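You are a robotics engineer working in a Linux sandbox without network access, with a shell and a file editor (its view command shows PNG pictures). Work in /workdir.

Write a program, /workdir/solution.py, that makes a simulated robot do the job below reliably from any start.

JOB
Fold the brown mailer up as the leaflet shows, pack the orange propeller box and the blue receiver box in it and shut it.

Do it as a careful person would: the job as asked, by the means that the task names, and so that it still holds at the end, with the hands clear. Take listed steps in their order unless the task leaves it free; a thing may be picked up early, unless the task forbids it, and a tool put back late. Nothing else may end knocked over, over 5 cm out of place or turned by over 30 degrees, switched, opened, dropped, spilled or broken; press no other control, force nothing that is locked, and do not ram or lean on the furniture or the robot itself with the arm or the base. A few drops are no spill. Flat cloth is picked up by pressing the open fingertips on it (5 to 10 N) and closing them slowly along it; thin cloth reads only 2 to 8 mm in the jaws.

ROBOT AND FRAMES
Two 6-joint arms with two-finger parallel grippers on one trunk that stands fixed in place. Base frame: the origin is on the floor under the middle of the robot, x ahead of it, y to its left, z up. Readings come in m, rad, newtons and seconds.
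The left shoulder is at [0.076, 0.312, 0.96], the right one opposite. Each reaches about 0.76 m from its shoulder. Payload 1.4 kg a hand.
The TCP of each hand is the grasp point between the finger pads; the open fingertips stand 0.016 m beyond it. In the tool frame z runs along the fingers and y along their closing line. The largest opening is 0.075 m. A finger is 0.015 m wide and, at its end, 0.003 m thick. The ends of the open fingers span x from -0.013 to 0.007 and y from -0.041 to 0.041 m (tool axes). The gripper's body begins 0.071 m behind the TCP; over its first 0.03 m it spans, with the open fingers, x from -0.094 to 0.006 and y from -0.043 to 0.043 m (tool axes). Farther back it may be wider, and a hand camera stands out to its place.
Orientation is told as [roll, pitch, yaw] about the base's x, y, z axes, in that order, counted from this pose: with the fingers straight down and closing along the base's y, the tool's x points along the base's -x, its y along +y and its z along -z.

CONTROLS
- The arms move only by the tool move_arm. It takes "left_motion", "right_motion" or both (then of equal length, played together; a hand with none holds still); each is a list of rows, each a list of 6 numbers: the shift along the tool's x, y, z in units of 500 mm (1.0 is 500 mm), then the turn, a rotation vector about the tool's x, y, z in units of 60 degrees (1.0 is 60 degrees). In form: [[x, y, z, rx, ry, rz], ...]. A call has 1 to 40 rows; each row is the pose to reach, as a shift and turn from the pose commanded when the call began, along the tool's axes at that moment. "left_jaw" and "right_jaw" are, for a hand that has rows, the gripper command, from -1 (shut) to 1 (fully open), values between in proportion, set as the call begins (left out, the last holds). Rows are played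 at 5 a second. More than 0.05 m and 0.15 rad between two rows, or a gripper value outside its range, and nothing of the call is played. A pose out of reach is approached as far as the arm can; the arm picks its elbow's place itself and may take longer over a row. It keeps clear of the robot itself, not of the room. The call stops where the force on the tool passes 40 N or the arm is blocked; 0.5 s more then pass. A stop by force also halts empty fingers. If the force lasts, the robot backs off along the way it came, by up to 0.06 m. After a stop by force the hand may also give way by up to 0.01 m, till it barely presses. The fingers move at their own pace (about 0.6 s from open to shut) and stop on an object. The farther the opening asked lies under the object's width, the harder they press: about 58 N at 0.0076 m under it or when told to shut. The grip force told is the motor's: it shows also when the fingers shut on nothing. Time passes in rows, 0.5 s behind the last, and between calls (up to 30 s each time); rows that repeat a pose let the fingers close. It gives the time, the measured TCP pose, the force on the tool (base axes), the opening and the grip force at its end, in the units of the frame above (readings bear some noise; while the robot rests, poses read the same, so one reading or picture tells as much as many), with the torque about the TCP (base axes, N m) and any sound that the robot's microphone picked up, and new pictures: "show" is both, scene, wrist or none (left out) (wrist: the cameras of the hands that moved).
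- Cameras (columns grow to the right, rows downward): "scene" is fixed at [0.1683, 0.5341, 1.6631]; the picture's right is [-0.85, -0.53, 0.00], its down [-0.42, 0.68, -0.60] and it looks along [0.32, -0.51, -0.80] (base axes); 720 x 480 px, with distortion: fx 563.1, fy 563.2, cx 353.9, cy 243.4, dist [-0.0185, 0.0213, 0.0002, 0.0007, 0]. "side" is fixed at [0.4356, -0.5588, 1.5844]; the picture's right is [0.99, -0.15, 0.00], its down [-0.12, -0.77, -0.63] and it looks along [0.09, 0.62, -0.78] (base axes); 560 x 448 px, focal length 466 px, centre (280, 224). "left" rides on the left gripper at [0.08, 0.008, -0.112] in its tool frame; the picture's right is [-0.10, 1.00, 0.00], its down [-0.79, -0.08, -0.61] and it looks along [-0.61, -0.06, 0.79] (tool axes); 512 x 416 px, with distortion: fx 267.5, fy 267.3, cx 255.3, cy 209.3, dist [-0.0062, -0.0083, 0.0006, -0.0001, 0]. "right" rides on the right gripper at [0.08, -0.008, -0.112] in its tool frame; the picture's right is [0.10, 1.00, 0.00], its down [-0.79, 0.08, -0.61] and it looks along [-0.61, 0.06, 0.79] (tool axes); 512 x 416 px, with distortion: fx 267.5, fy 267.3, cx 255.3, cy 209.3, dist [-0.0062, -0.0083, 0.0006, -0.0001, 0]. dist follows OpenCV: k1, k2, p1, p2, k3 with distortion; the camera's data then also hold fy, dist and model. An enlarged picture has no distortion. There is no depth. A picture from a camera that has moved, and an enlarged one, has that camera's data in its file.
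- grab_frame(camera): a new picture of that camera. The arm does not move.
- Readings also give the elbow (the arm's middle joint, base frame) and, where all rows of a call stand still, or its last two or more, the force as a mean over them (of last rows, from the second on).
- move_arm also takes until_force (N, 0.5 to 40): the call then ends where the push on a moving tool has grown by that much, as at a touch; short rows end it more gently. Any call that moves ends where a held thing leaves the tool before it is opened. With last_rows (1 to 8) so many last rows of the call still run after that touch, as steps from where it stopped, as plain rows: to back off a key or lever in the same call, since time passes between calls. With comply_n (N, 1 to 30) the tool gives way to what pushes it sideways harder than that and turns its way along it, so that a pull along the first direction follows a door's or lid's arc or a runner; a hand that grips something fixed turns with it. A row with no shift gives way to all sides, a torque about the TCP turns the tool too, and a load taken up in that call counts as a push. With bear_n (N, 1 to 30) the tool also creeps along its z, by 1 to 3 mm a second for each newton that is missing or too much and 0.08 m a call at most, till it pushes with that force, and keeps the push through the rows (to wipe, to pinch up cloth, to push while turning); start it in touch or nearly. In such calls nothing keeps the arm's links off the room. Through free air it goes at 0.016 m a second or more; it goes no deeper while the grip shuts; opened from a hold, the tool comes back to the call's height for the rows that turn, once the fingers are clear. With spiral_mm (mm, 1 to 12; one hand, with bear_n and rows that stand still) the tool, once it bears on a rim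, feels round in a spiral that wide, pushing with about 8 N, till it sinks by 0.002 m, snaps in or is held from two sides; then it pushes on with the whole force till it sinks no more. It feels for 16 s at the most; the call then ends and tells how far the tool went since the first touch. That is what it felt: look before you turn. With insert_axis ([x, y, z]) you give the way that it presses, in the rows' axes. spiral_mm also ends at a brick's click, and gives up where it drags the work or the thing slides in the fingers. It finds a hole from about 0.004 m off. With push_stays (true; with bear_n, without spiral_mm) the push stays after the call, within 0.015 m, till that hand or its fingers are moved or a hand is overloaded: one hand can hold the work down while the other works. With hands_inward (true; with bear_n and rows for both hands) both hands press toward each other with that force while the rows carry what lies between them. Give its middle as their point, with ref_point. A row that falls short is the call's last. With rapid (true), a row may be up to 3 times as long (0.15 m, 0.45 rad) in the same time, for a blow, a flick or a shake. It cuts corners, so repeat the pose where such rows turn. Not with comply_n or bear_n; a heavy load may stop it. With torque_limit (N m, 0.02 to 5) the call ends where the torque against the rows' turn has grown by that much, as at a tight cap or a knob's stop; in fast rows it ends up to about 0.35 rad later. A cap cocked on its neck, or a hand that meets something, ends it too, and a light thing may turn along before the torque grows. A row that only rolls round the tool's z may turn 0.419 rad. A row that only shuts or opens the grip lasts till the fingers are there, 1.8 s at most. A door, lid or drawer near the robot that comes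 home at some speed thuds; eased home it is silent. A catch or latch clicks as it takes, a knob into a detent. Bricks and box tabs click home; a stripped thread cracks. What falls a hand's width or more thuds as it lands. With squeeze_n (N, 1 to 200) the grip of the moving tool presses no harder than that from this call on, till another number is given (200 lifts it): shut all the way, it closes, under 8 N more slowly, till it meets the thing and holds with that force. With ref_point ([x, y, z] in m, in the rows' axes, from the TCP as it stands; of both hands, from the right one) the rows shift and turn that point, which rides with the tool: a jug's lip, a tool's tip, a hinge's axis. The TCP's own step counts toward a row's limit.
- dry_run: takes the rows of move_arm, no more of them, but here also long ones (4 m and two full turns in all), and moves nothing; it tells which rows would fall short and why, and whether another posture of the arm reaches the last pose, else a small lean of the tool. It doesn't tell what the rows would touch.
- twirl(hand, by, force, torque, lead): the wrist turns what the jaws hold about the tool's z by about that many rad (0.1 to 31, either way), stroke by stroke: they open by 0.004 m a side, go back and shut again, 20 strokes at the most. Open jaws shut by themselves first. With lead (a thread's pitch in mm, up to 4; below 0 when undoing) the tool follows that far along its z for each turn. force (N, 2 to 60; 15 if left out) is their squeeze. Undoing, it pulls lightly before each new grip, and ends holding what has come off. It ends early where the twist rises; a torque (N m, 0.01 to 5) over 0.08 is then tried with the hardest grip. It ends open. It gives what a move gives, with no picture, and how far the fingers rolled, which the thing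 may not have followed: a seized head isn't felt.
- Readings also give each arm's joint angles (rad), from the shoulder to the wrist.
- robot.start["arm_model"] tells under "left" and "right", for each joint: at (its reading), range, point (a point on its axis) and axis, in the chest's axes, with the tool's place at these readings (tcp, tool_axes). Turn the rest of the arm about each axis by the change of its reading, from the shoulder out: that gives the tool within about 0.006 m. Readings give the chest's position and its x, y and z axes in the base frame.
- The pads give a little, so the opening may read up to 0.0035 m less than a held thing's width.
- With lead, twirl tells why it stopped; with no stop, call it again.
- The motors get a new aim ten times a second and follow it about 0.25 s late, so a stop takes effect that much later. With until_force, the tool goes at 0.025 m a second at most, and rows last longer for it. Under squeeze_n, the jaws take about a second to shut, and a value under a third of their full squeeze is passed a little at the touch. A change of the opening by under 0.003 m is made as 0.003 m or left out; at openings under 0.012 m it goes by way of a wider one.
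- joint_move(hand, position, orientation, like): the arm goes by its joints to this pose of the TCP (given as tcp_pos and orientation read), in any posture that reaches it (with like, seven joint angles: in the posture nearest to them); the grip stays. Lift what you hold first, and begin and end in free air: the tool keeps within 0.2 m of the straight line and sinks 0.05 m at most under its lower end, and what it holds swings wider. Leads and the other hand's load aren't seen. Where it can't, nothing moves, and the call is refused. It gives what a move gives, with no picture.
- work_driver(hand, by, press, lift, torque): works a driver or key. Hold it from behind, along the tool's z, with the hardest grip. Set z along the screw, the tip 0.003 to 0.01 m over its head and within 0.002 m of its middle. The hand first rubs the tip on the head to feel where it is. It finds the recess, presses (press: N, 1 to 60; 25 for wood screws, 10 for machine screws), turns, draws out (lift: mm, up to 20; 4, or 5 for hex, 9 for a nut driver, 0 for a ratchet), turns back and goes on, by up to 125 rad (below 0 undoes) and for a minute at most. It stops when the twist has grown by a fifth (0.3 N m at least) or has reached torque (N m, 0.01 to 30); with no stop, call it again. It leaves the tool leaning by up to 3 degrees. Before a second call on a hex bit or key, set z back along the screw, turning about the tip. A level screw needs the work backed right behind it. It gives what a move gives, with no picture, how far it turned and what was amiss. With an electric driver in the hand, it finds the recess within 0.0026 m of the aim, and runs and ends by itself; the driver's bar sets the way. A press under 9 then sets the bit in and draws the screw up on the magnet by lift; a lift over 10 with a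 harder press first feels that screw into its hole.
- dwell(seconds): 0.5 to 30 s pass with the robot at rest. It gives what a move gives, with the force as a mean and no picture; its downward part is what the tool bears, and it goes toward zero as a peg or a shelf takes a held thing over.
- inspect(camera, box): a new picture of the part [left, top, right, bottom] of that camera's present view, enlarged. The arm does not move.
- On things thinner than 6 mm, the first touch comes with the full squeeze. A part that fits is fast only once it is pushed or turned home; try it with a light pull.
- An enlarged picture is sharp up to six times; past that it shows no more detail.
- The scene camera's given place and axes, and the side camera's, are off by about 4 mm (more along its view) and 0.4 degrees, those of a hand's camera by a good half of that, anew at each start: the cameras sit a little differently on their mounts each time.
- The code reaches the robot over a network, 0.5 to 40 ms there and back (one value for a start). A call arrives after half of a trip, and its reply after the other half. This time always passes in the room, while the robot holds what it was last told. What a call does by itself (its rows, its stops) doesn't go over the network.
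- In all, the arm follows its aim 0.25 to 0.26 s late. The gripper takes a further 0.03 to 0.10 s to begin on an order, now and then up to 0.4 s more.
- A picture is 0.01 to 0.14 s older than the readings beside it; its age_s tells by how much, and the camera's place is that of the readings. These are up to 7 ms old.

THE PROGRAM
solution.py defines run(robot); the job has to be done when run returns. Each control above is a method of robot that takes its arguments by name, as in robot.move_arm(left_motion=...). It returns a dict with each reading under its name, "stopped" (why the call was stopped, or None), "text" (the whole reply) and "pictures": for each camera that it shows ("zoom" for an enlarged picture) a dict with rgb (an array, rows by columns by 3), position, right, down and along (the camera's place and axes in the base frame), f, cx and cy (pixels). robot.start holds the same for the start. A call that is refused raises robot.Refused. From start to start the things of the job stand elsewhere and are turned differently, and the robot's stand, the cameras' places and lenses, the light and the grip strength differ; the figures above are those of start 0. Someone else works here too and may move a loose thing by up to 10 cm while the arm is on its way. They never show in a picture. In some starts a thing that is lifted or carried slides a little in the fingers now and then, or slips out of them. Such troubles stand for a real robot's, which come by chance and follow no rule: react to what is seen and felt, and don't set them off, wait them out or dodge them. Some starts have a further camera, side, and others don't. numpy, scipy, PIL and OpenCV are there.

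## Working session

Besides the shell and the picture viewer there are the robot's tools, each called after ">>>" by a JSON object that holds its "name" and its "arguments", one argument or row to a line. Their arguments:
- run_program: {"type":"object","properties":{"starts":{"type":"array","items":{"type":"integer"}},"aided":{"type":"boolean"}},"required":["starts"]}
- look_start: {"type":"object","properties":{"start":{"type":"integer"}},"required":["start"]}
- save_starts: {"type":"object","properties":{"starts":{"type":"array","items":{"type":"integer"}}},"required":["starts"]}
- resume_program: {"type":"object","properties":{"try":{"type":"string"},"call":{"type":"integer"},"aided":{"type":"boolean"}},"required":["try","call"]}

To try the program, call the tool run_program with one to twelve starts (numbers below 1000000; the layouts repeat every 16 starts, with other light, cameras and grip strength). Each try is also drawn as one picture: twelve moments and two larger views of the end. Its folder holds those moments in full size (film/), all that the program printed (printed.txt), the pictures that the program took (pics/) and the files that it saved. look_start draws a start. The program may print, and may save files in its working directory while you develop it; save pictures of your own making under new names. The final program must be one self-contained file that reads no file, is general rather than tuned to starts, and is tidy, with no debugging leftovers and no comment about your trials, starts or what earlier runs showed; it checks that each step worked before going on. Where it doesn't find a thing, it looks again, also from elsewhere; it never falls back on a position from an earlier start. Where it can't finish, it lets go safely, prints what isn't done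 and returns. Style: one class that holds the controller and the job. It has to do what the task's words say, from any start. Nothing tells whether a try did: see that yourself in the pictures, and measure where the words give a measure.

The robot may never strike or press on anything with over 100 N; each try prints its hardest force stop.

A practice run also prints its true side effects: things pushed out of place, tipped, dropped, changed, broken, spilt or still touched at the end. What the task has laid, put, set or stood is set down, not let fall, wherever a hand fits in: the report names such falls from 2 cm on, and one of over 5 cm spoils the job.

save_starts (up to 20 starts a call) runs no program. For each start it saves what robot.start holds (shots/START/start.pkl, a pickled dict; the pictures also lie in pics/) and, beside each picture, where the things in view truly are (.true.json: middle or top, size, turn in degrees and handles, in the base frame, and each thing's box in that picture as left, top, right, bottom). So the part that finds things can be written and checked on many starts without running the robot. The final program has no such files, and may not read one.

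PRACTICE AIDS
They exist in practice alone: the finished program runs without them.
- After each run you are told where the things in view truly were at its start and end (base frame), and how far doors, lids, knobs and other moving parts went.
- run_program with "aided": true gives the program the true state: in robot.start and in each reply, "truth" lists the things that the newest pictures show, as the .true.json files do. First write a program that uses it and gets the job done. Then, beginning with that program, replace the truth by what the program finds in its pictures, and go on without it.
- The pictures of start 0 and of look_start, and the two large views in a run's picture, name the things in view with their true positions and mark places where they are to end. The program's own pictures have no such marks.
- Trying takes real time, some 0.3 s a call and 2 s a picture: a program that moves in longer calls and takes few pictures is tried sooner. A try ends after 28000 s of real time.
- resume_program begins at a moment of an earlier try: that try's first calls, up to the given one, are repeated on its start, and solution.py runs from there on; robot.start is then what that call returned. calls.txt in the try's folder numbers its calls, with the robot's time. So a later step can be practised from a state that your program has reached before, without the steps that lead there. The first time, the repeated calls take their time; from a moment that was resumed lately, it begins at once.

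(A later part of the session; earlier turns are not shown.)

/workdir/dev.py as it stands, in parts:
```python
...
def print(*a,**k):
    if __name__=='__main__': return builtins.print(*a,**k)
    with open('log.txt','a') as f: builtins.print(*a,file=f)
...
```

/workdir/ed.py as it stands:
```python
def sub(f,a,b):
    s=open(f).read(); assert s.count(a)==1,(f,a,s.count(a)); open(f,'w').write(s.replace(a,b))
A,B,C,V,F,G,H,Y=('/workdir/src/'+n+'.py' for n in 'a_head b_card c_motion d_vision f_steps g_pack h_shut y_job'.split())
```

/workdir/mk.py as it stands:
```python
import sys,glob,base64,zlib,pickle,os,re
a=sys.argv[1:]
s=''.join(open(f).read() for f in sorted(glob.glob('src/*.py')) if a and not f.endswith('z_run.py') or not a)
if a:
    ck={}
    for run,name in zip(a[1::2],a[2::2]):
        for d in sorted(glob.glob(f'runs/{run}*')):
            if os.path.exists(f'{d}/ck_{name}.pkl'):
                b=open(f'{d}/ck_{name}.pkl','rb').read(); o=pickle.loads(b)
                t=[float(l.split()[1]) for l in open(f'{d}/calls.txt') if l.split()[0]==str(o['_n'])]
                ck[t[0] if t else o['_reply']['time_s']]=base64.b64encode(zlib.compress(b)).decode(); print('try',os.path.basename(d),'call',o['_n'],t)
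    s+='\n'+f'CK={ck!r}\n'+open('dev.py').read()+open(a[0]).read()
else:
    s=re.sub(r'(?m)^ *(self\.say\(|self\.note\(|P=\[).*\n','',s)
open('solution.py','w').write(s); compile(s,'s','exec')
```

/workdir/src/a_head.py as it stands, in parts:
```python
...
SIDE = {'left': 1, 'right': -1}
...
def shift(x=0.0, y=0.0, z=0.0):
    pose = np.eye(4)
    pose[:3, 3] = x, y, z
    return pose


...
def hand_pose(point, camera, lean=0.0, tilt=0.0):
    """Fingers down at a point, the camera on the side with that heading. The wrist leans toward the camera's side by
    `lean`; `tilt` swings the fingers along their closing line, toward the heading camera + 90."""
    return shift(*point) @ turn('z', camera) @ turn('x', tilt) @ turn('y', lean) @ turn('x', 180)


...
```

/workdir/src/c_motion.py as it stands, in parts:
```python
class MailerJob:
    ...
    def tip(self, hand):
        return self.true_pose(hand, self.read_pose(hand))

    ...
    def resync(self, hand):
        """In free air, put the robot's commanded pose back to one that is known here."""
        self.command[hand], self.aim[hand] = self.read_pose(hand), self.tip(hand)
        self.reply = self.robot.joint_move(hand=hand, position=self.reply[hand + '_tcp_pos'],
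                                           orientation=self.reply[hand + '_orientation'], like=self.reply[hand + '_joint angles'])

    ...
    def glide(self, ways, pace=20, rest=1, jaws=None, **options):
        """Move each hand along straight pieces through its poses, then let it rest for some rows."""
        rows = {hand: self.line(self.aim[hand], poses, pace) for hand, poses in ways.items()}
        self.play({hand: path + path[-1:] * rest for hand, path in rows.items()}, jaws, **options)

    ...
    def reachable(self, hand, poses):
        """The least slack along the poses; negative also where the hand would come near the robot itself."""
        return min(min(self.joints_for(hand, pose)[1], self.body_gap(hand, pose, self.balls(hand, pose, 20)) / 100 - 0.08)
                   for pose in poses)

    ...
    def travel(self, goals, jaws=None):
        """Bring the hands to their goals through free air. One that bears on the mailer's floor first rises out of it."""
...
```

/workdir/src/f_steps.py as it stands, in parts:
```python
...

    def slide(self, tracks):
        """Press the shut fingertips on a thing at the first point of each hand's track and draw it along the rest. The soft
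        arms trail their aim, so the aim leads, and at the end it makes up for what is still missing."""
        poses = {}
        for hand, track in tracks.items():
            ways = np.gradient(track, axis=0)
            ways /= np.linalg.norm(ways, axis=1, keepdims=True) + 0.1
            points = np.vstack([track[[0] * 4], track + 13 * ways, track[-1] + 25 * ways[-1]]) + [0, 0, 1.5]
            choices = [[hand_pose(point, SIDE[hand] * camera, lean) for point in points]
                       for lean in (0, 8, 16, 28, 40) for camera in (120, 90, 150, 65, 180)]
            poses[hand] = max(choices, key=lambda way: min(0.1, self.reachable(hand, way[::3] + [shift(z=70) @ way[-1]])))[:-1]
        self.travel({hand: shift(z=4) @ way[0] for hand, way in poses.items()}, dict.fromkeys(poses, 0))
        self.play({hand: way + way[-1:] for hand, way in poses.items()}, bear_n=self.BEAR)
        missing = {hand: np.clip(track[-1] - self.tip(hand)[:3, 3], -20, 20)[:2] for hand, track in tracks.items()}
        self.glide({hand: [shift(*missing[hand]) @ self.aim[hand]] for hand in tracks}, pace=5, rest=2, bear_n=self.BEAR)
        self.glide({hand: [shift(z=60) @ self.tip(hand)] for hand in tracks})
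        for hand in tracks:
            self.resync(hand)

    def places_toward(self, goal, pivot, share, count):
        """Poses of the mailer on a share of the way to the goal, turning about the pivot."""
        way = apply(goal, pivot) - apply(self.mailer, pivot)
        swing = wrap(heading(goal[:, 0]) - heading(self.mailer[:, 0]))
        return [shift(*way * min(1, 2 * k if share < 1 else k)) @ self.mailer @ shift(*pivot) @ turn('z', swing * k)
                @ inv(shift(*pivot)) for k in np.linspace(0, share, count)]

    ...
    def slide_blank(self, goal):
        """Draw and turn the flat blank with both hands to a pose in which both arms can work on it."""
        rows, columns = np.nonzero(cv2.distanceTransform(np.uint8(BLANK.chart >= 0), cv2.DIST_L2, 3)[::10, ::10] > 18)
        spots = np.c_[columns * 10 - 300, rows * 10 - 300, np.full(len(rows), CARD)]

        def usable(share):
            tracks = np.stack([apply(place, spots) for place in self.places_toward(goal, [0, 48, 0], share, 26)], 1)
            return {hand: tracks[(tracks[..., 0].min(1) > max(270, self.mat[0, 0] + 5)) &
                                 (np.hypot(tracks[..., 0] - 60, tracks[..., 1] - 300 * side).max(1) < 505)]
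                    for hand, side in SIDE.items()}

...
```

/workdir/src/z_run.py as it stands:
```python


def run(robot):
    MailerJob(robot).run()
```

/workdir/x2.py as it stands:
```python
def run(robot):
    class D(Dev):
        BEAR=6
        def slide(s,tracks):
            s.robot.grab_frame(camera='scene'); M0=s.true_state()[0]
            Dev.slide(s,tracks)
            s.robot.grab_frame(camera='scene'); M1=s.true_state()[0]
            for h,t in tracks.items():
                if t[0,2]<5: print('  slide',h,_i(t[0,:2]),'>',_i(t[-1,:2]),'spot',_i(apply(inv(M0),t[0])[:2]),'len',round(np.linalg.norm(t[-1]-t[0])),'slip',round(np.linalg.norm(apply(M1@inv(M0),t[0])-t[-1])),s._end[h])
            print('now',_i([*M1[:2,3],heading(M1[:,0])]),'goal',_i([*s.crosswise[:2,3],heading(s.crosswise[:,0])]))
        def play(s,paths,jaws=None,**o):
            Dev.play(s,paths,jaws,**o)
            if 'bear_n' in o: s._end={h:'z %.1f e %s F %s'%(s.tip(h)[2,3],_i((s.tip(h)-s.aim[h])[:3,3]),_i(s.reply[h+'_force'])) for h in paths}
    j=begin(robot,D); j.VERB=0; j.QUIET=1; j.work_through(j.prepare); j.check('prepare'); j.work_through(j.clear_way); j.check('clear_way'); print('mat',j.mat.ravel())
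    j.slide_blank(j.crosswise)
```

```bash
cd /workdir && cp final_092.py solution.py; for d in $(ls -dt runs/* | head -4); do echo == $d; grep -v "box " $d/log.txt | cut -c1-200; done
```

```text
== runs/097_start35
sights 25 worst ['le62', 'le65', 'le65']
CK prepare 52 t 91.7
CK clear_way 86 t 144.4
mat [ 180. -272.  592.  400.]
FAR 89 right [-28.1 -18.6  -2.8] [-5. -2.  5.]
FAR 90 right [-25.2 -17.7  -2.9] [-5. -3.  6.]
  slide left 407,89 > 304,130 spot -115,73 len 110 slip 16 z 1.3 e 16,-3,-2 F 3,0,8
  slide right 276,-162 > 434,-122 spot 166,36 len 163 slip 220 z 0.1 e -25,-18,-3 F -5,-3,6
now 220,28,-104 goal 350,-21,0
107 look eici 0.61 [-2.9  4.7] 1 
  slide left 271,50 > 349,58 spot -33,44 len 78 slip 20 z 0.7 e -14,8,-2 F -4,2,8
now 277,41,-107 goal 350,-21,0
FAR 123 right [-18.9  -9.8  -2.9] [-5. -2.  7.]
FAR 124 right [-24.  -16.7  -3. ] [-5. -3.  7.]
  slide left 357,188 > 282,178 spot -164,34 len 76 slip 10 z 1.7 e 14,4,-1 F 4,0,8
  slide right 273,-90 > 358,-102 spot 126,34 len 86 slip 37 z 0.0 e -24,-17,-3 F -5,-3,7
now 271,21,-83 goal 350,-21,0
FAR 136 left [19.6 -4.2 -1.5] [ 5. -1.  8.]
FAR 137 left [22.9 -8.3 -1.3] [ 4. -2.  7.]
FAR 137 right [-19.7  -8.2  -1.4] [-5. -1.  6.]
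  slide left 395,119 > 344,141 spot -82,135 len 56 slip 12 z 1.7 e 23,-8,-1 F 4,-2,7
  slide right 290,-157 > 447,-135 spot 179,-3 len 159 slip 57 z 1.6 e -20,-8,-1 F -5,-1,6
now 292,-3,-55 goal 350,-21,0
146 look eici 0.64 [1.6 6.1] 0 
FAR 149 right [-17.3 -10.   -1.7] [-4. -2.  6.]
FAR 150 right [-20.4 -11.9  -1.3] [-4. -3.  7.]
  slide left 410,153 > 290,159 spot -60,186 len 120 slip 24 z 1.6 e 20,0,-1 F 5,0,9
  slide right 271,-118 > 430,-111 spot 82,-83 len 159 slip 43 z 1.7 e -20,-12,-1 F -4,-3,7
now 327,-23,-13 goal 350,-21,0
159 look eici 0.67 [4.8 3.3] 0 
  slide left 304,170 > 280,159 spot -66,183 len 27 slip 10 z 1.6 e 16,4,-1 F 3,2,8
  slide right 273,-100 > 310,-111 spot -35,-87 len 38 slip 23 z 1.8 e -18,-7,-1 F -3,-2,6
now 332,-26,-7 goal 350,-21,0
173 look eici 0.67 [5.  3.2] 0 
  slide left 289,163 > 280,159 spot -66,183 len 10 slip 4 z 1.4 e 13,8,-2 F 6,2,8
  slide right 277,-107 > 300,-111 spot -44,-87 len 23 slip 19 z 1.7 e -19,-4,-1 F -4,0,6
now 333,-26,-5 goal 350,-21,0
190 look eici 0.68 [5.8 2.5] 0 
== runs/097_start30
sights 25 worst ['le58', 'ri60', 'ri60']
CK prepare 53 t 105.2
FAR 67 left [ 71.8 -36.5 -16.4] [ 4. -2.  6.]
FAR 68 left [ 83.3 -47.4 -17.9] [-2. -2. 16.]
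STOP 69 stopped in row 3 (left hand): the force on the tool passed its limit at 46 N (the readings are from after the stop); the commanded pose is now the mea
69 INTERRUPTED a hand has met something ['clear_way:1473', 'fetch:1268', 'slide:1815', 'slide:860', 'glide:475']
CK clear_way 131 t 240.9
mat [ 324. -428.  736.  244.]
  slide left 419,-43 > 424,107 spot -106,-81 len 150 slip 10 z 1.9 e 14,-14,-1 F 1,-4,7
  slide right 518,-296 > 348,-155 spot 112,80 len 222 slip 14 z 1.5 e 16,-6,-1 F 4,-1,9
now 392,-34,-141 goal 415,-14,180
FAR 147 right [23.6 -1.6 -1.7] [5. 1. 8.]
FAR 148 right [27.6  1.  -1.6] [6. 1. 8.]
  slide left 396,84 > 495,76 spot -77,-89 len 99 slip 24 z 2.1 e -15,8,-1 F -4,2,7
  slide right 489,-189 > 395,-194 spot 22,181 len 94 slip 17 z 1.4 e 28,1,-2 F 6,1,8
now 409,-14,-172 goal 415,-14,180
FAR 160 right [19.   6.4 -1.5] [4. 2. 8.]
FAR 161 right [20.6  5.8 -1.6] [5. 2. 8.]
  slide left 475,84 > 495,76 spot -79,-88 len 21 slip 3 z 2.3 e -16,10,-1 F -4,2,6
  slide right 492,-186 > 475,-194 spot -58,182 len 18 slip 5 z 1.4 e 21,6,-2 F 5,2,8
now 416,-13,-178 goal 415,-14,180
== runs/097_start18
sights 26 worst ['ri68', 'le70', 'le71']
CK prepare 53 t 104.7
CK clear_way 73 t 131.4
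mat [ 276. -420.  688.  252.]
FAR 77 right [22.9 -0.3 -2. ] [5. 0. 7.]
  slide left 350,117 > 476,123 spot -181,-23 len 126 slip 48 z 1.7 e -15,6,-1 F -2,0,7
  slide right 471,-162 > 349,-153 spot 109,68 len 122 slip 21 z 1.0 e 23,0,-2 F 5,0,7
now 362,-31,-119 goal 406,-8,180
FAR 89 right [20.6 -1.  -1.9] [5. 1. 8.]
FAR 90 right [24.3  1.  -2. ] [5. 0. 8.]
  slide left 362,95 > 446,93 spot -110,-61 len 85 slip 25 z 1.6 e -16,7,-1 F -4,2,7
  slide right 438,-177 > 375,-181 spot 91,137 len 63 slip 11 z 1.0 e 24,1,-2 F 5,0,8
now 373,-17,-142 goal 406,-8,180
FAR 102 right [26.9  3.2 -2. ] [6. 1. 7.]
FAR 103 right [31.3  5.9 -2.1] [5. 1. 8.]
  slide left 379,104 > 486,82 spot -79,-91 len 109 slip 57 z 1.4 e -12,8,-2 F -3,1,7
  slide right 479,-173 > 396,-198 spot 13,188 len 86 slip 19 z 0.9 e 31,6,-2 F 5,1,8
now 379,-10,-165 goal 406,-8,180
FAR 115 right [19.1 11.1 -1.7] [4. 4. 8.]
FAR 116 right [24.4 13.3 -1.3] [4. 3. 7.]
  slide left 431,98 > 486,82 spot -78,-91 len 58 slip 38 z 1.5 e -14,10,-1 F -5,2,7
  slide right 462,-173 > 446,-188 spot -38,179 len 22 slip 13 z 1.7 e 24,13,-1 F 4,3,7
now 388,-12,-170 goal 406,-8,180
FAR 129 right [19.9  9.8 -2. ] [5. 4. 9.]
  slide left 450,91 > 486,82 spot -79,-91 len 38 slip 21 z 1.6 e -14,9,-1 F -5,3,5
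  slide right 478,-188 > 466,-198 spot -58,189 len 16 slip 9 z 1.0 e 20,10,-2 F 5,4,9
now 397,-12,-174 goal 406,-8,180
== runs/097_start27
sights 25 worst ['ri46', 'ri67', 'ri68']
CK prepare 52 t 93.0
CK clear_way 86 t 145.4
mat [ 172. -380.  584.  292.]
FAR 90 left [-20.9   8.    0.3] [-5.  1.  6.]
  slide left 313,115 > 438,149 spot -168,-33 len 129 slip 55 z 3.3 e -21,8,0 F -5,1,6
  slide right 403,-159 > 344,-124 spot 70,129 len 69 slip 8 z 3.9 e 11,-9,1 F 4,-1,7
now 299,9,-131 goal 350,32,180
FAR 102 left [-19.9   9.1   0.1] [-4.  3.  6.]
FAR 103 left [-21.2   9.4   0.4] [-4.  3.  6.]
  slide left 282,128 > 430,122 spot -78,-91 len 148 slip 36 z 3.4 e -21,9,0 F -4,3,6
  slide right 399,-148 > 300,-148 spot 53,179 len 99 slip 15 z 3.8 e 20,-1,1 F 5,0,9
now 336,34,-170 goal 350,32,180
FAR 115 left [-19.9  10.5  -0. ] [-4.  2.  8.]
FAR 116 left [-19.5  10.6  -0.1] [-6.  2.  8.]
  slide left 398,135 > 430,122 spot -79,-88 len 34 slip 3 z 2.9 e -19,11,0 F -6,2,8
  slide right 425,-145 > 410,-158 spot -56,191 len 20 slip 4 z 4.0 e 17,8,1 F 2,1,6
now 351,31,-178 goal 350,32,180
```

```bash
cd /workdir && for r in 086_start30 089_start46 090_start62 097_start30; do echo == $r; sed -n '1,/CK clear_way/p' runs/$r/log.txt | cut -c1-170; done; sed -n 62,72p runs/097_start30/calls.txt; ls runs/097_start30/film
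```

```text
== 086_start30
sights 25 worst ['le58', 'ri60', 'le61']
CK prepare 53 t 105.2
58 box blue 0.55 0.45 [-2.4 -1.6] 0
63 box orange 0.40 0.42 [-1.4 -1.8] 0
FAR 67 left [ 25.6 -17.2 -36.1] [ 1.  0. -1.]
73 box orange 0.46 0.43 [-2.1 -2.4] 1
76 box orange 0.74 0.28 [-1.2 -1.1] 0
81 gripped orange l -320,62,5 e -1,0,1 F 1,-2,0 w 37 box -2,-1,-3 tilt 0
83 over orange l -362,-46,26 e 0,-2,-2 F 1,1,-1 w 37 box -3,-1,-3 tilt 1
85 down orange l -363,-44,4 e -1,0,1 F 0,-2,3 w 37 box -4,-1,-4 tilt 1
92 box orange 0.52 0.48 [-2.4 -3.8] 0
97 box blue 0.53 0.45 [-2.5 -1.6] -2
100 box blue 0.68 0.41 [ 1.8 -4.5] -1
104 gripped blue r 166,47,4 e -2,-3,0 F 0,-1,2 w 45 box -3,4,-7 tilt 2
106 over blue r 198,133,29 e -1,0,1 F 0,-3,0 w 45 box -1,4,-6 tilt 1
108 down blue r 199,132,4 e 0,-1,1 F 0,-2,0 w 45 box -1,4,-7 tilt 1
115 box blue 0.56 0.42 [-2.1 -2.4] 1
CK clear_way 120 t 201.3
== 089_start46
sights 25 worst ['ri28', 'ri59', 'ri61']
CK prepare 52 t 107.1
57 box blue 34.78 0.32 [-2.5 -2.8] 0
62 box orange 62.74 0.48 [-1.8 -0.5] 0
FAR 66 left [ 23.2 -16.5 -35. ] [ 1.  0. -1.]
72 box orange 65.57 0.54 [-2.2 -0.2] 0
75 box orange 12.17 0.17 [-3.6  1.1] 1
80 box orange 65.34 0.54 [-2.3 -0.3] 0
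83 box orange 12.76 0.22 [-3.   0.8] 1
86 above orange l -317,63,37 e 0,0,1 F 0,-3,1 w 75 box 15,-2,24 tilt 0
88 at orange l -318,63,5 e 0,0,1 F 1,-1,2 w 75 box -4,-2,-1 tilt 0
90 gripped orange l -317,63,5 e 0,0,1 F 1,-1,1 w 37 box -5,-2,-1 tilt 0
92 over orange l -365,-49,26 e 0,-2,-2 F 1,1,0 w 37 box -4,-2,-1 tilt 0
94 down orange l -365,-47,4 e 0,-1,1 F 0,-2,4 w 37 box -6,-2,-1 tilt 1
101 box orange 71.59 0.45 [-3.8 -0.2] 0
106 box blue 35.56 0.30 [-3.1 -3.2] 0
109 box blue 65.66 0.31 [-2.8 -1.6] 1
111 above blue r 168,47,37 e 2,-1,1 F 0,1,0 w 75 box 2,1,28 tilt 0
113 at blue r 168,48,6 e 1,0,2 F 0,1,1 w 75 box -5,1,-3 tilt 0
115 gripped blue r 168,48,5 e 1,0,1 F 0,1,0 w 44 box -6,-1,-5 tilt 1
117 over blue r 197,132,29 e 0,0,1 F 0,-2,1 w 44 box -6,3,-5 tilt 1
119 down blue r 196,132,4 e -1,-1,1 F 0,1,1 w 44 box -6,2,-5 tilt 1
126 box blue 38.41 0.39 [-4.1 -1.2] 0
CK clear_way 131 t 231.1
== 090_start62
sights 27 worst ['le56', 'ri56', 'le58']
CK prepare 55 t 107.7
60 box blue 53.21 0.41 [ 2.2 -1.1] 1
65 box orange 41.72 0.43 [-0.3  2.2] 0
FAR 69 left [ 17.1 -32.9 -40.5] [1. 0. 0.]
75 box orange 43.90 0.46 [-0.   2.3] 1
78 box orange 109.05 0.18 [0.1 2.9] 1
81 at orange l -308,79,6 e 0,0,0 F 0,-2,0 w 75 box 0,-2,-2 tilt 0
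83 gripped orange l -308,80,6 e 0,1,0 F -1,-3,1 w 36 box -1,-1,-3 tilt 0
85 over orange l -363,-47,29 e 0,-2,-1 F 0,1,-1 w 36 box 1,-4,-3 tilt 0
87 down orange l -363,-47,5 e -1,-1,0 F 1,-1,2 w 36 box 0,-4,-4 tilt 0
94 box orange 37.04 0.54 [-0.1  1.6] -1
99 box blue 52.45 0.39 [ 2.3 -1.3] 1
102 box blue 96.03 0.37 [2.3 0.7] 0
104 at blue r 165,49,7 e -1,0,1 F 0,-1,1 w 75 box 2,0,-4 tilt 0
106 gripped blue r 165,49,6 e -1,0,0 F 1,0,0 w 44 box 1,-1,-5 tilt 0
108 over blue r 197,133,30 e -1,0,0 F 0,-1,0 w 44 box 1,1,-5 tilt 0
110 down blue r 197,132,7 e -1,-1,2 F 0,-1,0 w 44 box 2,1,-5 tilt 0
117 box blue 58.79 0.46 [1.  1.5] 1
CK clear_way 122 t 216.9
== 097_start30
sights 25 worst ['le58', 'ri60', 'ri60']
CK prepare 53 t 105.2
58 box blue 56.29 0.33 [-0.  -4.7] 1
63 box orange 51.33 0.42 [-0.9 -2.7] -2
FAR 67 left [ 71.8 -36.5 -16.4] [ 4. -2.  6.]
FAR 68 left [ 83.3 -47.4 -17.9] [-2. -2. 16.]
STOP 69 stopped in row 3 (left hand): the force on the tool passed its limit at 46 N (the readings are from after the stop); the commanded pose is now the mea
69 INTERRUPTED a hand has met something ['clear_way:1473', 'fetch:1268', 'slide:1815', 'slide:860', 'glide:475']
88 box blue 54.37 0.29 [-0.3 -4.8] 1
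93 box orange 51.56 0.45 [-0.9 -2.2] 0
96 box orange 84.40 0.19 [-0.4  0.5] 1
107 box orange 54.14 0.48 [-0.7 -3.5] -1
112 box blue 56.30 0.31 [-0.4 -4.4] 1
115 box blue 112.22 0.37 [-0.7 -6.3] 0
126 box blue 72.70 0.44 [-1.1 -2.3] 0
CK clear_way 131 t 240.9
62 123.4 s grab_frame
63 123.4 s grab_frame
64 126.7 s move_arm
65 126.7 s grab_frame
66 132.1 s move_arm
67 138.8 s move_arm
68 140.9 s move_arm
69 142.0 s move_arm
70 143.6 s move_arm
71 145.5 s move_arm
72 146.8 s move_arm
00_0s.png
01_24s.png
02_44s.png
03_78s.png
04_120s.png
05_127s.png
06_169s.png
07_192s.png
08_234s.png
09_263s.png
10_292s.png
11_326s.png
```

```bash
cd /workdir && python - <<'EOF'
from ed import *
s=open(F).read()
a=s.index("    def slide(self, tracks):"); b=s.index("    def places_toward(")
s=s[:a]+'''    def slide(self, tracks):
        """Press the shut fingertips on a thing at the first point of each hand's track and draw it along the rest. The soft
        arms trail their aim, so the aim leads, and at the end it makes up for what is still missing."""
        def slack(hand, way):
            return min(0.1, self.reachable(hand, way[::3] + [shift(z=70) @ way[-1]]))

        def best_way(hand, lean):
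            track, ahead = tracks[hand], np.gradient(tracks[hand], axis=0)
            ahead /= np.linalg.norm(ahead, axis=1, keepdims=True) + 0.1
            points = np.vstack([track[[0] * 4], track + 13 * ahead, track[-1] + 25 * ahead[-1]]) + [0, 0, 1.5]
            return max(([hand_pose(point, SIDE[hand] * camera, lean) for point in points] for camera in (120, 90, 150, 65, 180)),
                       key=lambda way: slack(hand, way))

        ways = max(({hand: best_way(hand, lean) for hand in tracks} for lean in (0, 8, 16, 28, 40)),
                   key=lambda ways: min(slack(*pair) for pair in ways.items()))
        bearing = {'bear_n': self.BEAR, 'insert_axis': (-ways[min(ways)][0][2, :3]).tolist()}
        self.travel({hand: shift(z=4) @ way[0] for hand, way in ways.items()}, dict.fromkeys(ways, 0))
        self.play({hand: way[:-1] + way[-2:-1] for hand, way in ways.items()}, **bearing)
        missing = {hand: np.clip(track[-1] - self.tip(hand)[:3, 3], -20, 20)[:2] for hand, track in tracks.items()}
        self.glide({hand: [shift(*missing[hand]) @ self.aim[hand]] for hand in tracks}, pace=5, rest=2, **bearing)
        self.glide({hand: [shift(z=60) @ self.aim[hand]] for hand in tracks})
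        for hand in tracks:
            self.resync(hand)

'''+s[b:]
open(F,'w').write(s)
sub(F,"[::10, ::10] > 18)","[::10, ::10] > 24)")
s=open('x2.py').read()
s=s.replace("            if 'bear_n' in o: s._end","            if 'bear_n' in o: print('axis',o.get('insert_axis'),s.reply['text'].split('time_s')[0][:200])\n            if 'bear_n' in o: s._end")
open('x2.py','w').write(s)
EOF
python mk.py x2.py
```

```text
(no output)
```

>>> {"name": "run_program", "arguments": {
  "starts": [18,30],
  "aided": true
}}

```text
start 18: the program ran to its end; ended at 261 s after 146 calls; force stops 0; side effects: none; picture: runs/098_start18/film.png
truly, at the start (base frame, m): brown mailer middle [0.392, -0.06, 0.741], turned -84.0 degrees; orange propeller box middle [0.579, 0.179, 0.748], turned 143.0 degrees; brown mailer inside top [0.396, -0.06, 0.742], turned -84.0 degrees; blue receiver box middle [0.53, -0.328, 0.748], turned -76.0 degrees; quadcopter motor middle [0.334, -0.57, 0.754], turned 30.0 degrees; quadcopter motor middle [0.334, -0.635, 0.754], turned -50.0 degrees; yellow flight battery middle [0.409, -0.565, 0.75], turned -78.0 degrees; orange propeller middle [0.489, -0.565, 0.768], turned -95.0 degrees; arm middle [0.406, 0.555, 0.763], turned -140.0 degrees; gold thumb nut middle [0.459, 0.546, 0.768], turned -90.0 degrees; blue propeller middle [0.544, -0.565, 0.768], turned -92.0 degrees; scrap tray middle [0.469, 0.345, 0.755], turned -90.0 degrees; long peg board middle [0.544, -0.565, 0.755], turned -90.0 degrees; top deck middle [0.459, 0.6, 0.766], turned -90.0 degrees; white aerial middle [0.599, -0.565, 0.79], turned -90.0 degrees; carbon bottom plate middle [0.459, 0.6, 0.754], turned -90.0 degrees
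truly, at the end (base frame, m): brown mailer middle [0.4, -0.01, 0.741], turned -176.0 degrees; orange propeller box middle [0.579, 0.179, 0.748], turned 143.0 degrees; brown mailer inside top [0.4, -0.014, 0.742], turned -176.0 degrees; blue receiver box middle [0.53, -0.328, 0.748], turned -76.0 degrees; brown mailer right lid wing middle [0.313, -0.176, 0.741], turned to 0.2 degrees (shut 90.0, open 0.0); brown mailer lid middle [0.412, -0.168, 0.741], turned to -0.0 degrees (shut 90.0, open 0.0); brown mailer right back ear middle [0.3, -0.096, 0.741], turned to 0.3 degrees (shut 90.0, open 0.0); brown mailer front wall middle [0.394, 0.069, 0.741], turned to -0.0 degrees (shut 90.0, open 0.0); brown mailer back wall middle [0.406, -0.09, 0.741], turned to 0.0 degrees (shut 90.0, open 0.0); brown mailer right front ear middle [0.289, 0.059, 0.741], turned to 0.1 degrees (shut 90.0, open 0.0); brown mailer tuck flap middle [0.417, -0.243, 0.741], turned to 0.4 degrees (shut 90.0, open 0.0); brown mailer right outer wall middle [0.286, -0.019, 0.741], turned to 0.0 degrees (shut 90.0, open 0.0); brown mailer right wall top middle [0.255, -0.021, 0.741], turned to 0.5 degrees (shut 90.0, open 0.0); brown mailer left lid wing middle [0.51, -0.161, 0.741], turned to 0.2 degrees (shut 90.0, open 0.0); brown mailer left front ear middle [0.499, 0.075, 0.741], turned to 0.0 degrees (shut 90.0, open 0.0); brown mailer right inner wall middle [0.225, -0.023, 0.742], turned to 0.5 degrees (shut 90.0, open 0.0)
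truly, parts that move: brown mailer right inner wall turns from 90 (shut) to 0 (open) degrees: -0 at the start, -0 to 0.5 on the way, 0.5 at the end; brown mailer right front ear turns from 90 (shut) to 0 (open) degrees: -0 at the start, -0 to 0.1 on the way, 0.1 at the end; brown mailer right wall top turns from 90 (shut) to 0 (open) degrees: -0 at the start, -0 to 0.6 on the way, 0.5 at the end; brown mailer right outer wall turns from 90 (shut) to 0 (open) degrees: -0 at the start, -0.1 to -0 on the way, 0 at the end; brown mailer left inner wall turns from 90 (shut) to 0 (open) degrees: -0 at the start, -0 to 0.2 on the way, 0.2 at the end; brown mailer right back ear turns from 90 (shut) to 0 (open) degrees: 0 at the start, 0 to 0.3 on the way, 0.3 at the end; brown mailer left wall top turns from 90 (shut) to 0 (open) degrees: -0 at the start, -0.2 to 0.7 on the way, 0.7 at the end; brown mailer left back ear turns from 90 (shut) to 0 (open) degrees: 0 at the start, 0 to 0.3 on the way, 0.3 at the end

start 30: the program ran to its end; ended at 293 s after 157 calls; force stops 0; side effects: none; picture: runs/098_start30/film.png
truly, at the start (base frame, m): brown mailer middle [0.47, -0.167, 0.741], turned -105.0 degrees; orange propeller box middle [0.652, 0.103, 0.748], turned 27.0 degrees; brown mailer inside top [0.474, -0.168, 0.742], turned -105.0 degrees; blue receiver box middle [0.472, -0.34, 0.75], turned 26.0 degrees; arm middle [0.456, 0.555, 0.763], turned -140.0 degrees; brown mailer right front ear middle [0.368, -0.249, 0.741], turned to -0.0 degrees (shut 90.0, open 0.0); gold thumb nut middle [0.509, 0.546, 0.768], turned -90.0 degrees; brown mailer right wall top middle [0.433, -0.307, 0.741], turned to 0.0 degrees (shut 90.0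, open 0.0); brown mailer right outer wall middle [0.441, -0.277, 0.741], turned to -0.0 degrees (shut 90.0, open 0.0); brown mailer right inner wall middle [0.426, -0.336, 0.741], turned to -0.0 degrees (shut 90.0, open 0.0); brown mailer front wall middle [0.394, -0.147, 0.741], turned to -0.0 degrees (shut 90.0, open 0.0); scrap tray middle [0.519, 0.345, 0.755], turned -90.0 degrees; top deck middle [0.509, 0.6, 0.766], turned -90.0 degrees; carbon bottom plate middle [0.509, 0.6, 0.754], turned -90.0 degrees; arm middle [0.562, 0.555, 0.763], turned -40.0 degrees; arm middle [0.456, 0.645, 0.763], turned 140.0 degrees
truly, at the end (base frame, m): brown mailer middle [0.416, -0.012, 0.741], turned -179.0 degrees; orange propeller box middle [0.519, 0.197, 0.748], turned 0.0 degrees; brown mailer inside top [0.416, -0.016, 0.742], turned -179.0 degrees; blue receiver box middle [0.532, -0.411, 0.748], turned 0.0 degrees; brown mailer right lid wing middle [0.321, -0.174, 0.741], turned to 0.2 degrees (shut 90.0, open 0.0); brown mailer lid middle [0.42, -0.17, 0.741], turned to 0.1 degrees (shut 90.0, open 0.0); brown mailer right back ear middle [0.312, -0.093, 0.741], turned to 0.2 degrees (shut 90.0, open 0.0); brown mailer right front ear middle [0.308, 0.063, 0.741], turned to 0.1 degrees (shut 90.0, open 0.0); brown mailer front wall middle [0.414, 0.067, 0.741], turned to 0.1 degrees (shut 90.0, open 0.0); brown mailer back wall middle [0.418, -0.092, 0.741], turned to -0.1 degrees (shut 90.0, open 0.0); brown mailer tuck flap middle [0.422, -0.245, 0.741], turned to 0.3 degrees (shut 90.0, open 0.0); brown mailer right outer wall middle [0.301, -0.015, 0.741], turned to -0.0 degrees (shut 90.0, open 0.0); brown mailer left lid wing middle [0.519, -0.169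, 0.741], turned to 0.2 degrees (shut 90.0, open 0.0); brown mailer right wall top middle [0.271, -0.016, 0.741], turned to 0.0 degrees (shut 90.0, open 0.0); brown mailer left front ear middle [0.52, 0.068, 0.741], turned to 0.1 degrees (shut 90.0, open 0.0); brown mailer right inner wall middle [0.241, -0.017, 0.741], turned to -0.0 degrees (shut 90.0, open 0.0)
truly, parts that move: brown mailer right front ear turns from 90 (shut) to 0 (open) degrees: -0 at the start, -0 to 0.1 on the way, 0.1 at the end; brown mailer right wall top turns from 90 (shut) to 0 (open) degrees: 0 at the start, 0 to 0 on the way, 0 at the end; brown mailer right outer wall turns from 90 (shut) to 0 (open) degrees: -0 at the start, -0 to -0 on the way, -0 at the end; brown mailer right inner wall turns from 90 (shut) to 0 (open) degrees: -0 at the start, -0 to -0 on the way, -0 at the end; brown mailer front wall turns from 90 (shut) to 0 (open) degrees: -0 at the start, -0 to 0.1 on the way, 0.1 at the end; brown mailer right back ear turns from 90 (shut) to 0 (open) degrees: 0.5 at the start, 0 to 0.5 on the way, 0.2 at the end; brown mailer back wall turns from 90 (shut) to 0 (open) degrees: 0 at the start, -0.1 to 0 on the way, -0.1 at the end; brown mailer left inner wall turns from 90 (shut) to 0 (open) degrees: 0 at the start, 0 to 0 on the way, 0 at the end
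```

```bash
cd /workdir && cp final_092.py solution.py; for d in $(ls -dt runs/* | head -2); do echo == $d; grep -v "box " $d/log.txt | cut -c1-260; done
```

```text
== runs/098_start30
sights 25 worst ['le58', 'ri60', 'le61']
CK prepare 53 t 106.5
FAR 67 left [ 39.  -14.2 -16.7] [ 5. -3.  6.]
axis [0.6427876096865393, -9.381338752702731e-17, 0.766044443118978] 
FAR 68 left [ 44.2 -15.1 -18.4] [ 4. -3.  9.]
axis [0.6427876096865393, -9.381338752702731e-17, 0.766044443118978] 
FAR 69 left [  1.6  -0.8 -53.6] [ 1.  1. -1.]
now 470,-167,-105 goal 415,-14,180
CK clear_way 114 t 219.2
mat [ 324. -428.  736.  244.]
axis [-0.0, -1.2246467991473532e-16, 1.0] 
FAR 120 left [ 15.5 -14.7  -1.7] [ 1. -3.  9.]
axis [-0.0, -1.2246467991473532e-16, 1.0] 
  slide left 417,-53 > 416,100 spot -96,-81 len 153 slip 6 z 1.3 e 16,-15,-2 F 1,-3,9
  slide right 521,-287 > 355,-148 spot 102,80 len 216 slip 7 z 0.0 e 13,-9,-3 F 2,-2,6
now 388,-29,-142 goal 415,-14,180
FAR 134 right [33.9  0.6 -2.1] [ 5. -1.  9.]
axis [0.27563735581699916, -1.1772060590738186e-16, 0.9612616959383189] 
FAR 135 right [36.6  4.3 -1.6] [5. 2. 8.]
axis [0.27563735581699916, -1.1772060590738186e-16, 0.9612616959383189] 
  slide left 408,87 > 505,66 spot -87,-79 len 99 slip 20 z 2.9 e -9,4,0 F -2,2,8
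  slide right 502,-195 > 405,-214 spot 12,201 len 99 slip 13 z 1.4 e 37,4,-2 F 5,2,8
now 409,-12,-174 goal 415,-14,180
144 look eici 0.69 [1.7 2.9] 0 
FAR 147 right [20.6  5.9 -3.1] [4. 3. 9.]
axis [-0.0, -1.2246467991473532e-16, 1.0] 
FAR 148 right [23.2  5.3 -3.1] [4. 2. 8.]
axis [-0.0, -1.2246467991473532e-16, 1.0] 
  slide left 469,72 > 485,66 spot -68,-77 len 18 slip 2 z 1.2 e -14,8,-2 F -6,1,8
  slide right 478,-198 > 465,-204 spot -49,193 len 14 slip 3 z -0.1 e 23,5,-3 F 4,2,8
now 416,-12,-179 goal 415,-14,180
157 look eici 0.65 [1.  2.8] 0 
== runs/098_start18
sights 26 worst ['ri67', 'le71', 'le71']
CK prepare 53 t 105.8
CK clear_way 73 t 135.6
mat [ 276. -420.  688.  252.]
axis [-0.0, -1.2246467991473532e-16, 1.0] 
FAR 77 left [-19.5   7.5  -1.6] [-5.  2.  5.]
axis [-0.0, -1.2246467991473532e-16, 1.0] 
  slide left 352,107 > 469,116 spot -171,-23 len 118 slip 49 z 1.4 e -19,8,-2 F -5,2,5
  slide right 425,-207 > 285,-149 spot 149,18 len 152 slip 42 z 1.6 e 18,-4,-1 F 5,-1,9
now 368,-32,-116 goal 406,-8,180
FAR 89 right [25.   1.5 -1.9] [ 3. -1.  9.]
axis [-0.0, -1.2246467991473532e-16, 1.0] 
FAR 90 right [28.8  3.3 -1.7] [6. 1. 7.]
axis [-0.0, -1.2246467991473532e-16, 1.0] 
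  slide left 390,90 > 466,74 spot -119,-33 len 77 slip 16 z 0.9 e -13,8,-2 F -4,2,7
  slide right 471,-182 > 390,-199 spot 90,158 len 83 slip 15 z 1.3 e 29,3,-2 F 6,1,7
now 378,-19,-142 goal 406,-8,180
FAR 102 right [37.   7.5 -0.5] [5. 0. 9.]
axis [0.27563735581699916, -1.1772060590738186e-16, 0.9612616959383189] 
FAR 103 right [38.1 10.2 -0.5] [4. 1. 8.]
axis [0.27563735581699916, -1.1772060590738186e-16, 0.9612616959383189] 
  slide left 405,106 > 506,72 spot -98,-82 len 107 slip 54 z 1.9 e -11,5,-1 F -4,2,8
  slide right 494,-167 > 406,-198 spot 0,188 len 93 slip 38 z 2.5 e 38,10,0 F 4,1,8
now 388,-11,-163 goal 406,-8,180
112 look eici 0.07 [-53.5  20.1] -18 
120 look eici 0.71 [ 2.  -1.3] 0 
FAR 123 right [26.5 11.1 -0.9] [4. 3. 7.]
axis [0.13917310096006544, -1.2127286206821952e-16, 0.9902680687415704] 
FAR 124 right [29.8 11.9 -1.2] [4. 2. 8.]
axis [0.13917310096006544, -1.2127286206821952e-16, 0.9902680687415704] 
  slide left 449,92 > 496,72 spot -89,-81 len 51 slip 25 z 1.5 e -14,7,-1 F -3,1,6
  slide right 488,-178 > 456,-198 spot -47,189 len 38 slip 14 z 1.8 e 30,12,-1 F 4,2,8
now 396,-11,-172 goal 406,-8,180
FAR 136 right [19.5  6.3 -1.4] [3. 2. 6.]
axis [-0.0, -1.2246467991473532e-16, 1.0] 
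FAR 137 right [22.9  6.6 -1.9] [4. 2. 9.]
axis [-0.0, -1.2246467991473532e-16, 1.0] 
  slide left 452,79 > 476,72 spot -68,-82 len 25 slip 14 z 1.2 e -13,9,-2 F -4,2,6
  slide right 471,-201 > 456,-208 spot -48,198 len 17 slip 7 z 1.1 e 23,7,-2 F 4,2,9
now 400,-10,-176 goal 406,-8,180
```

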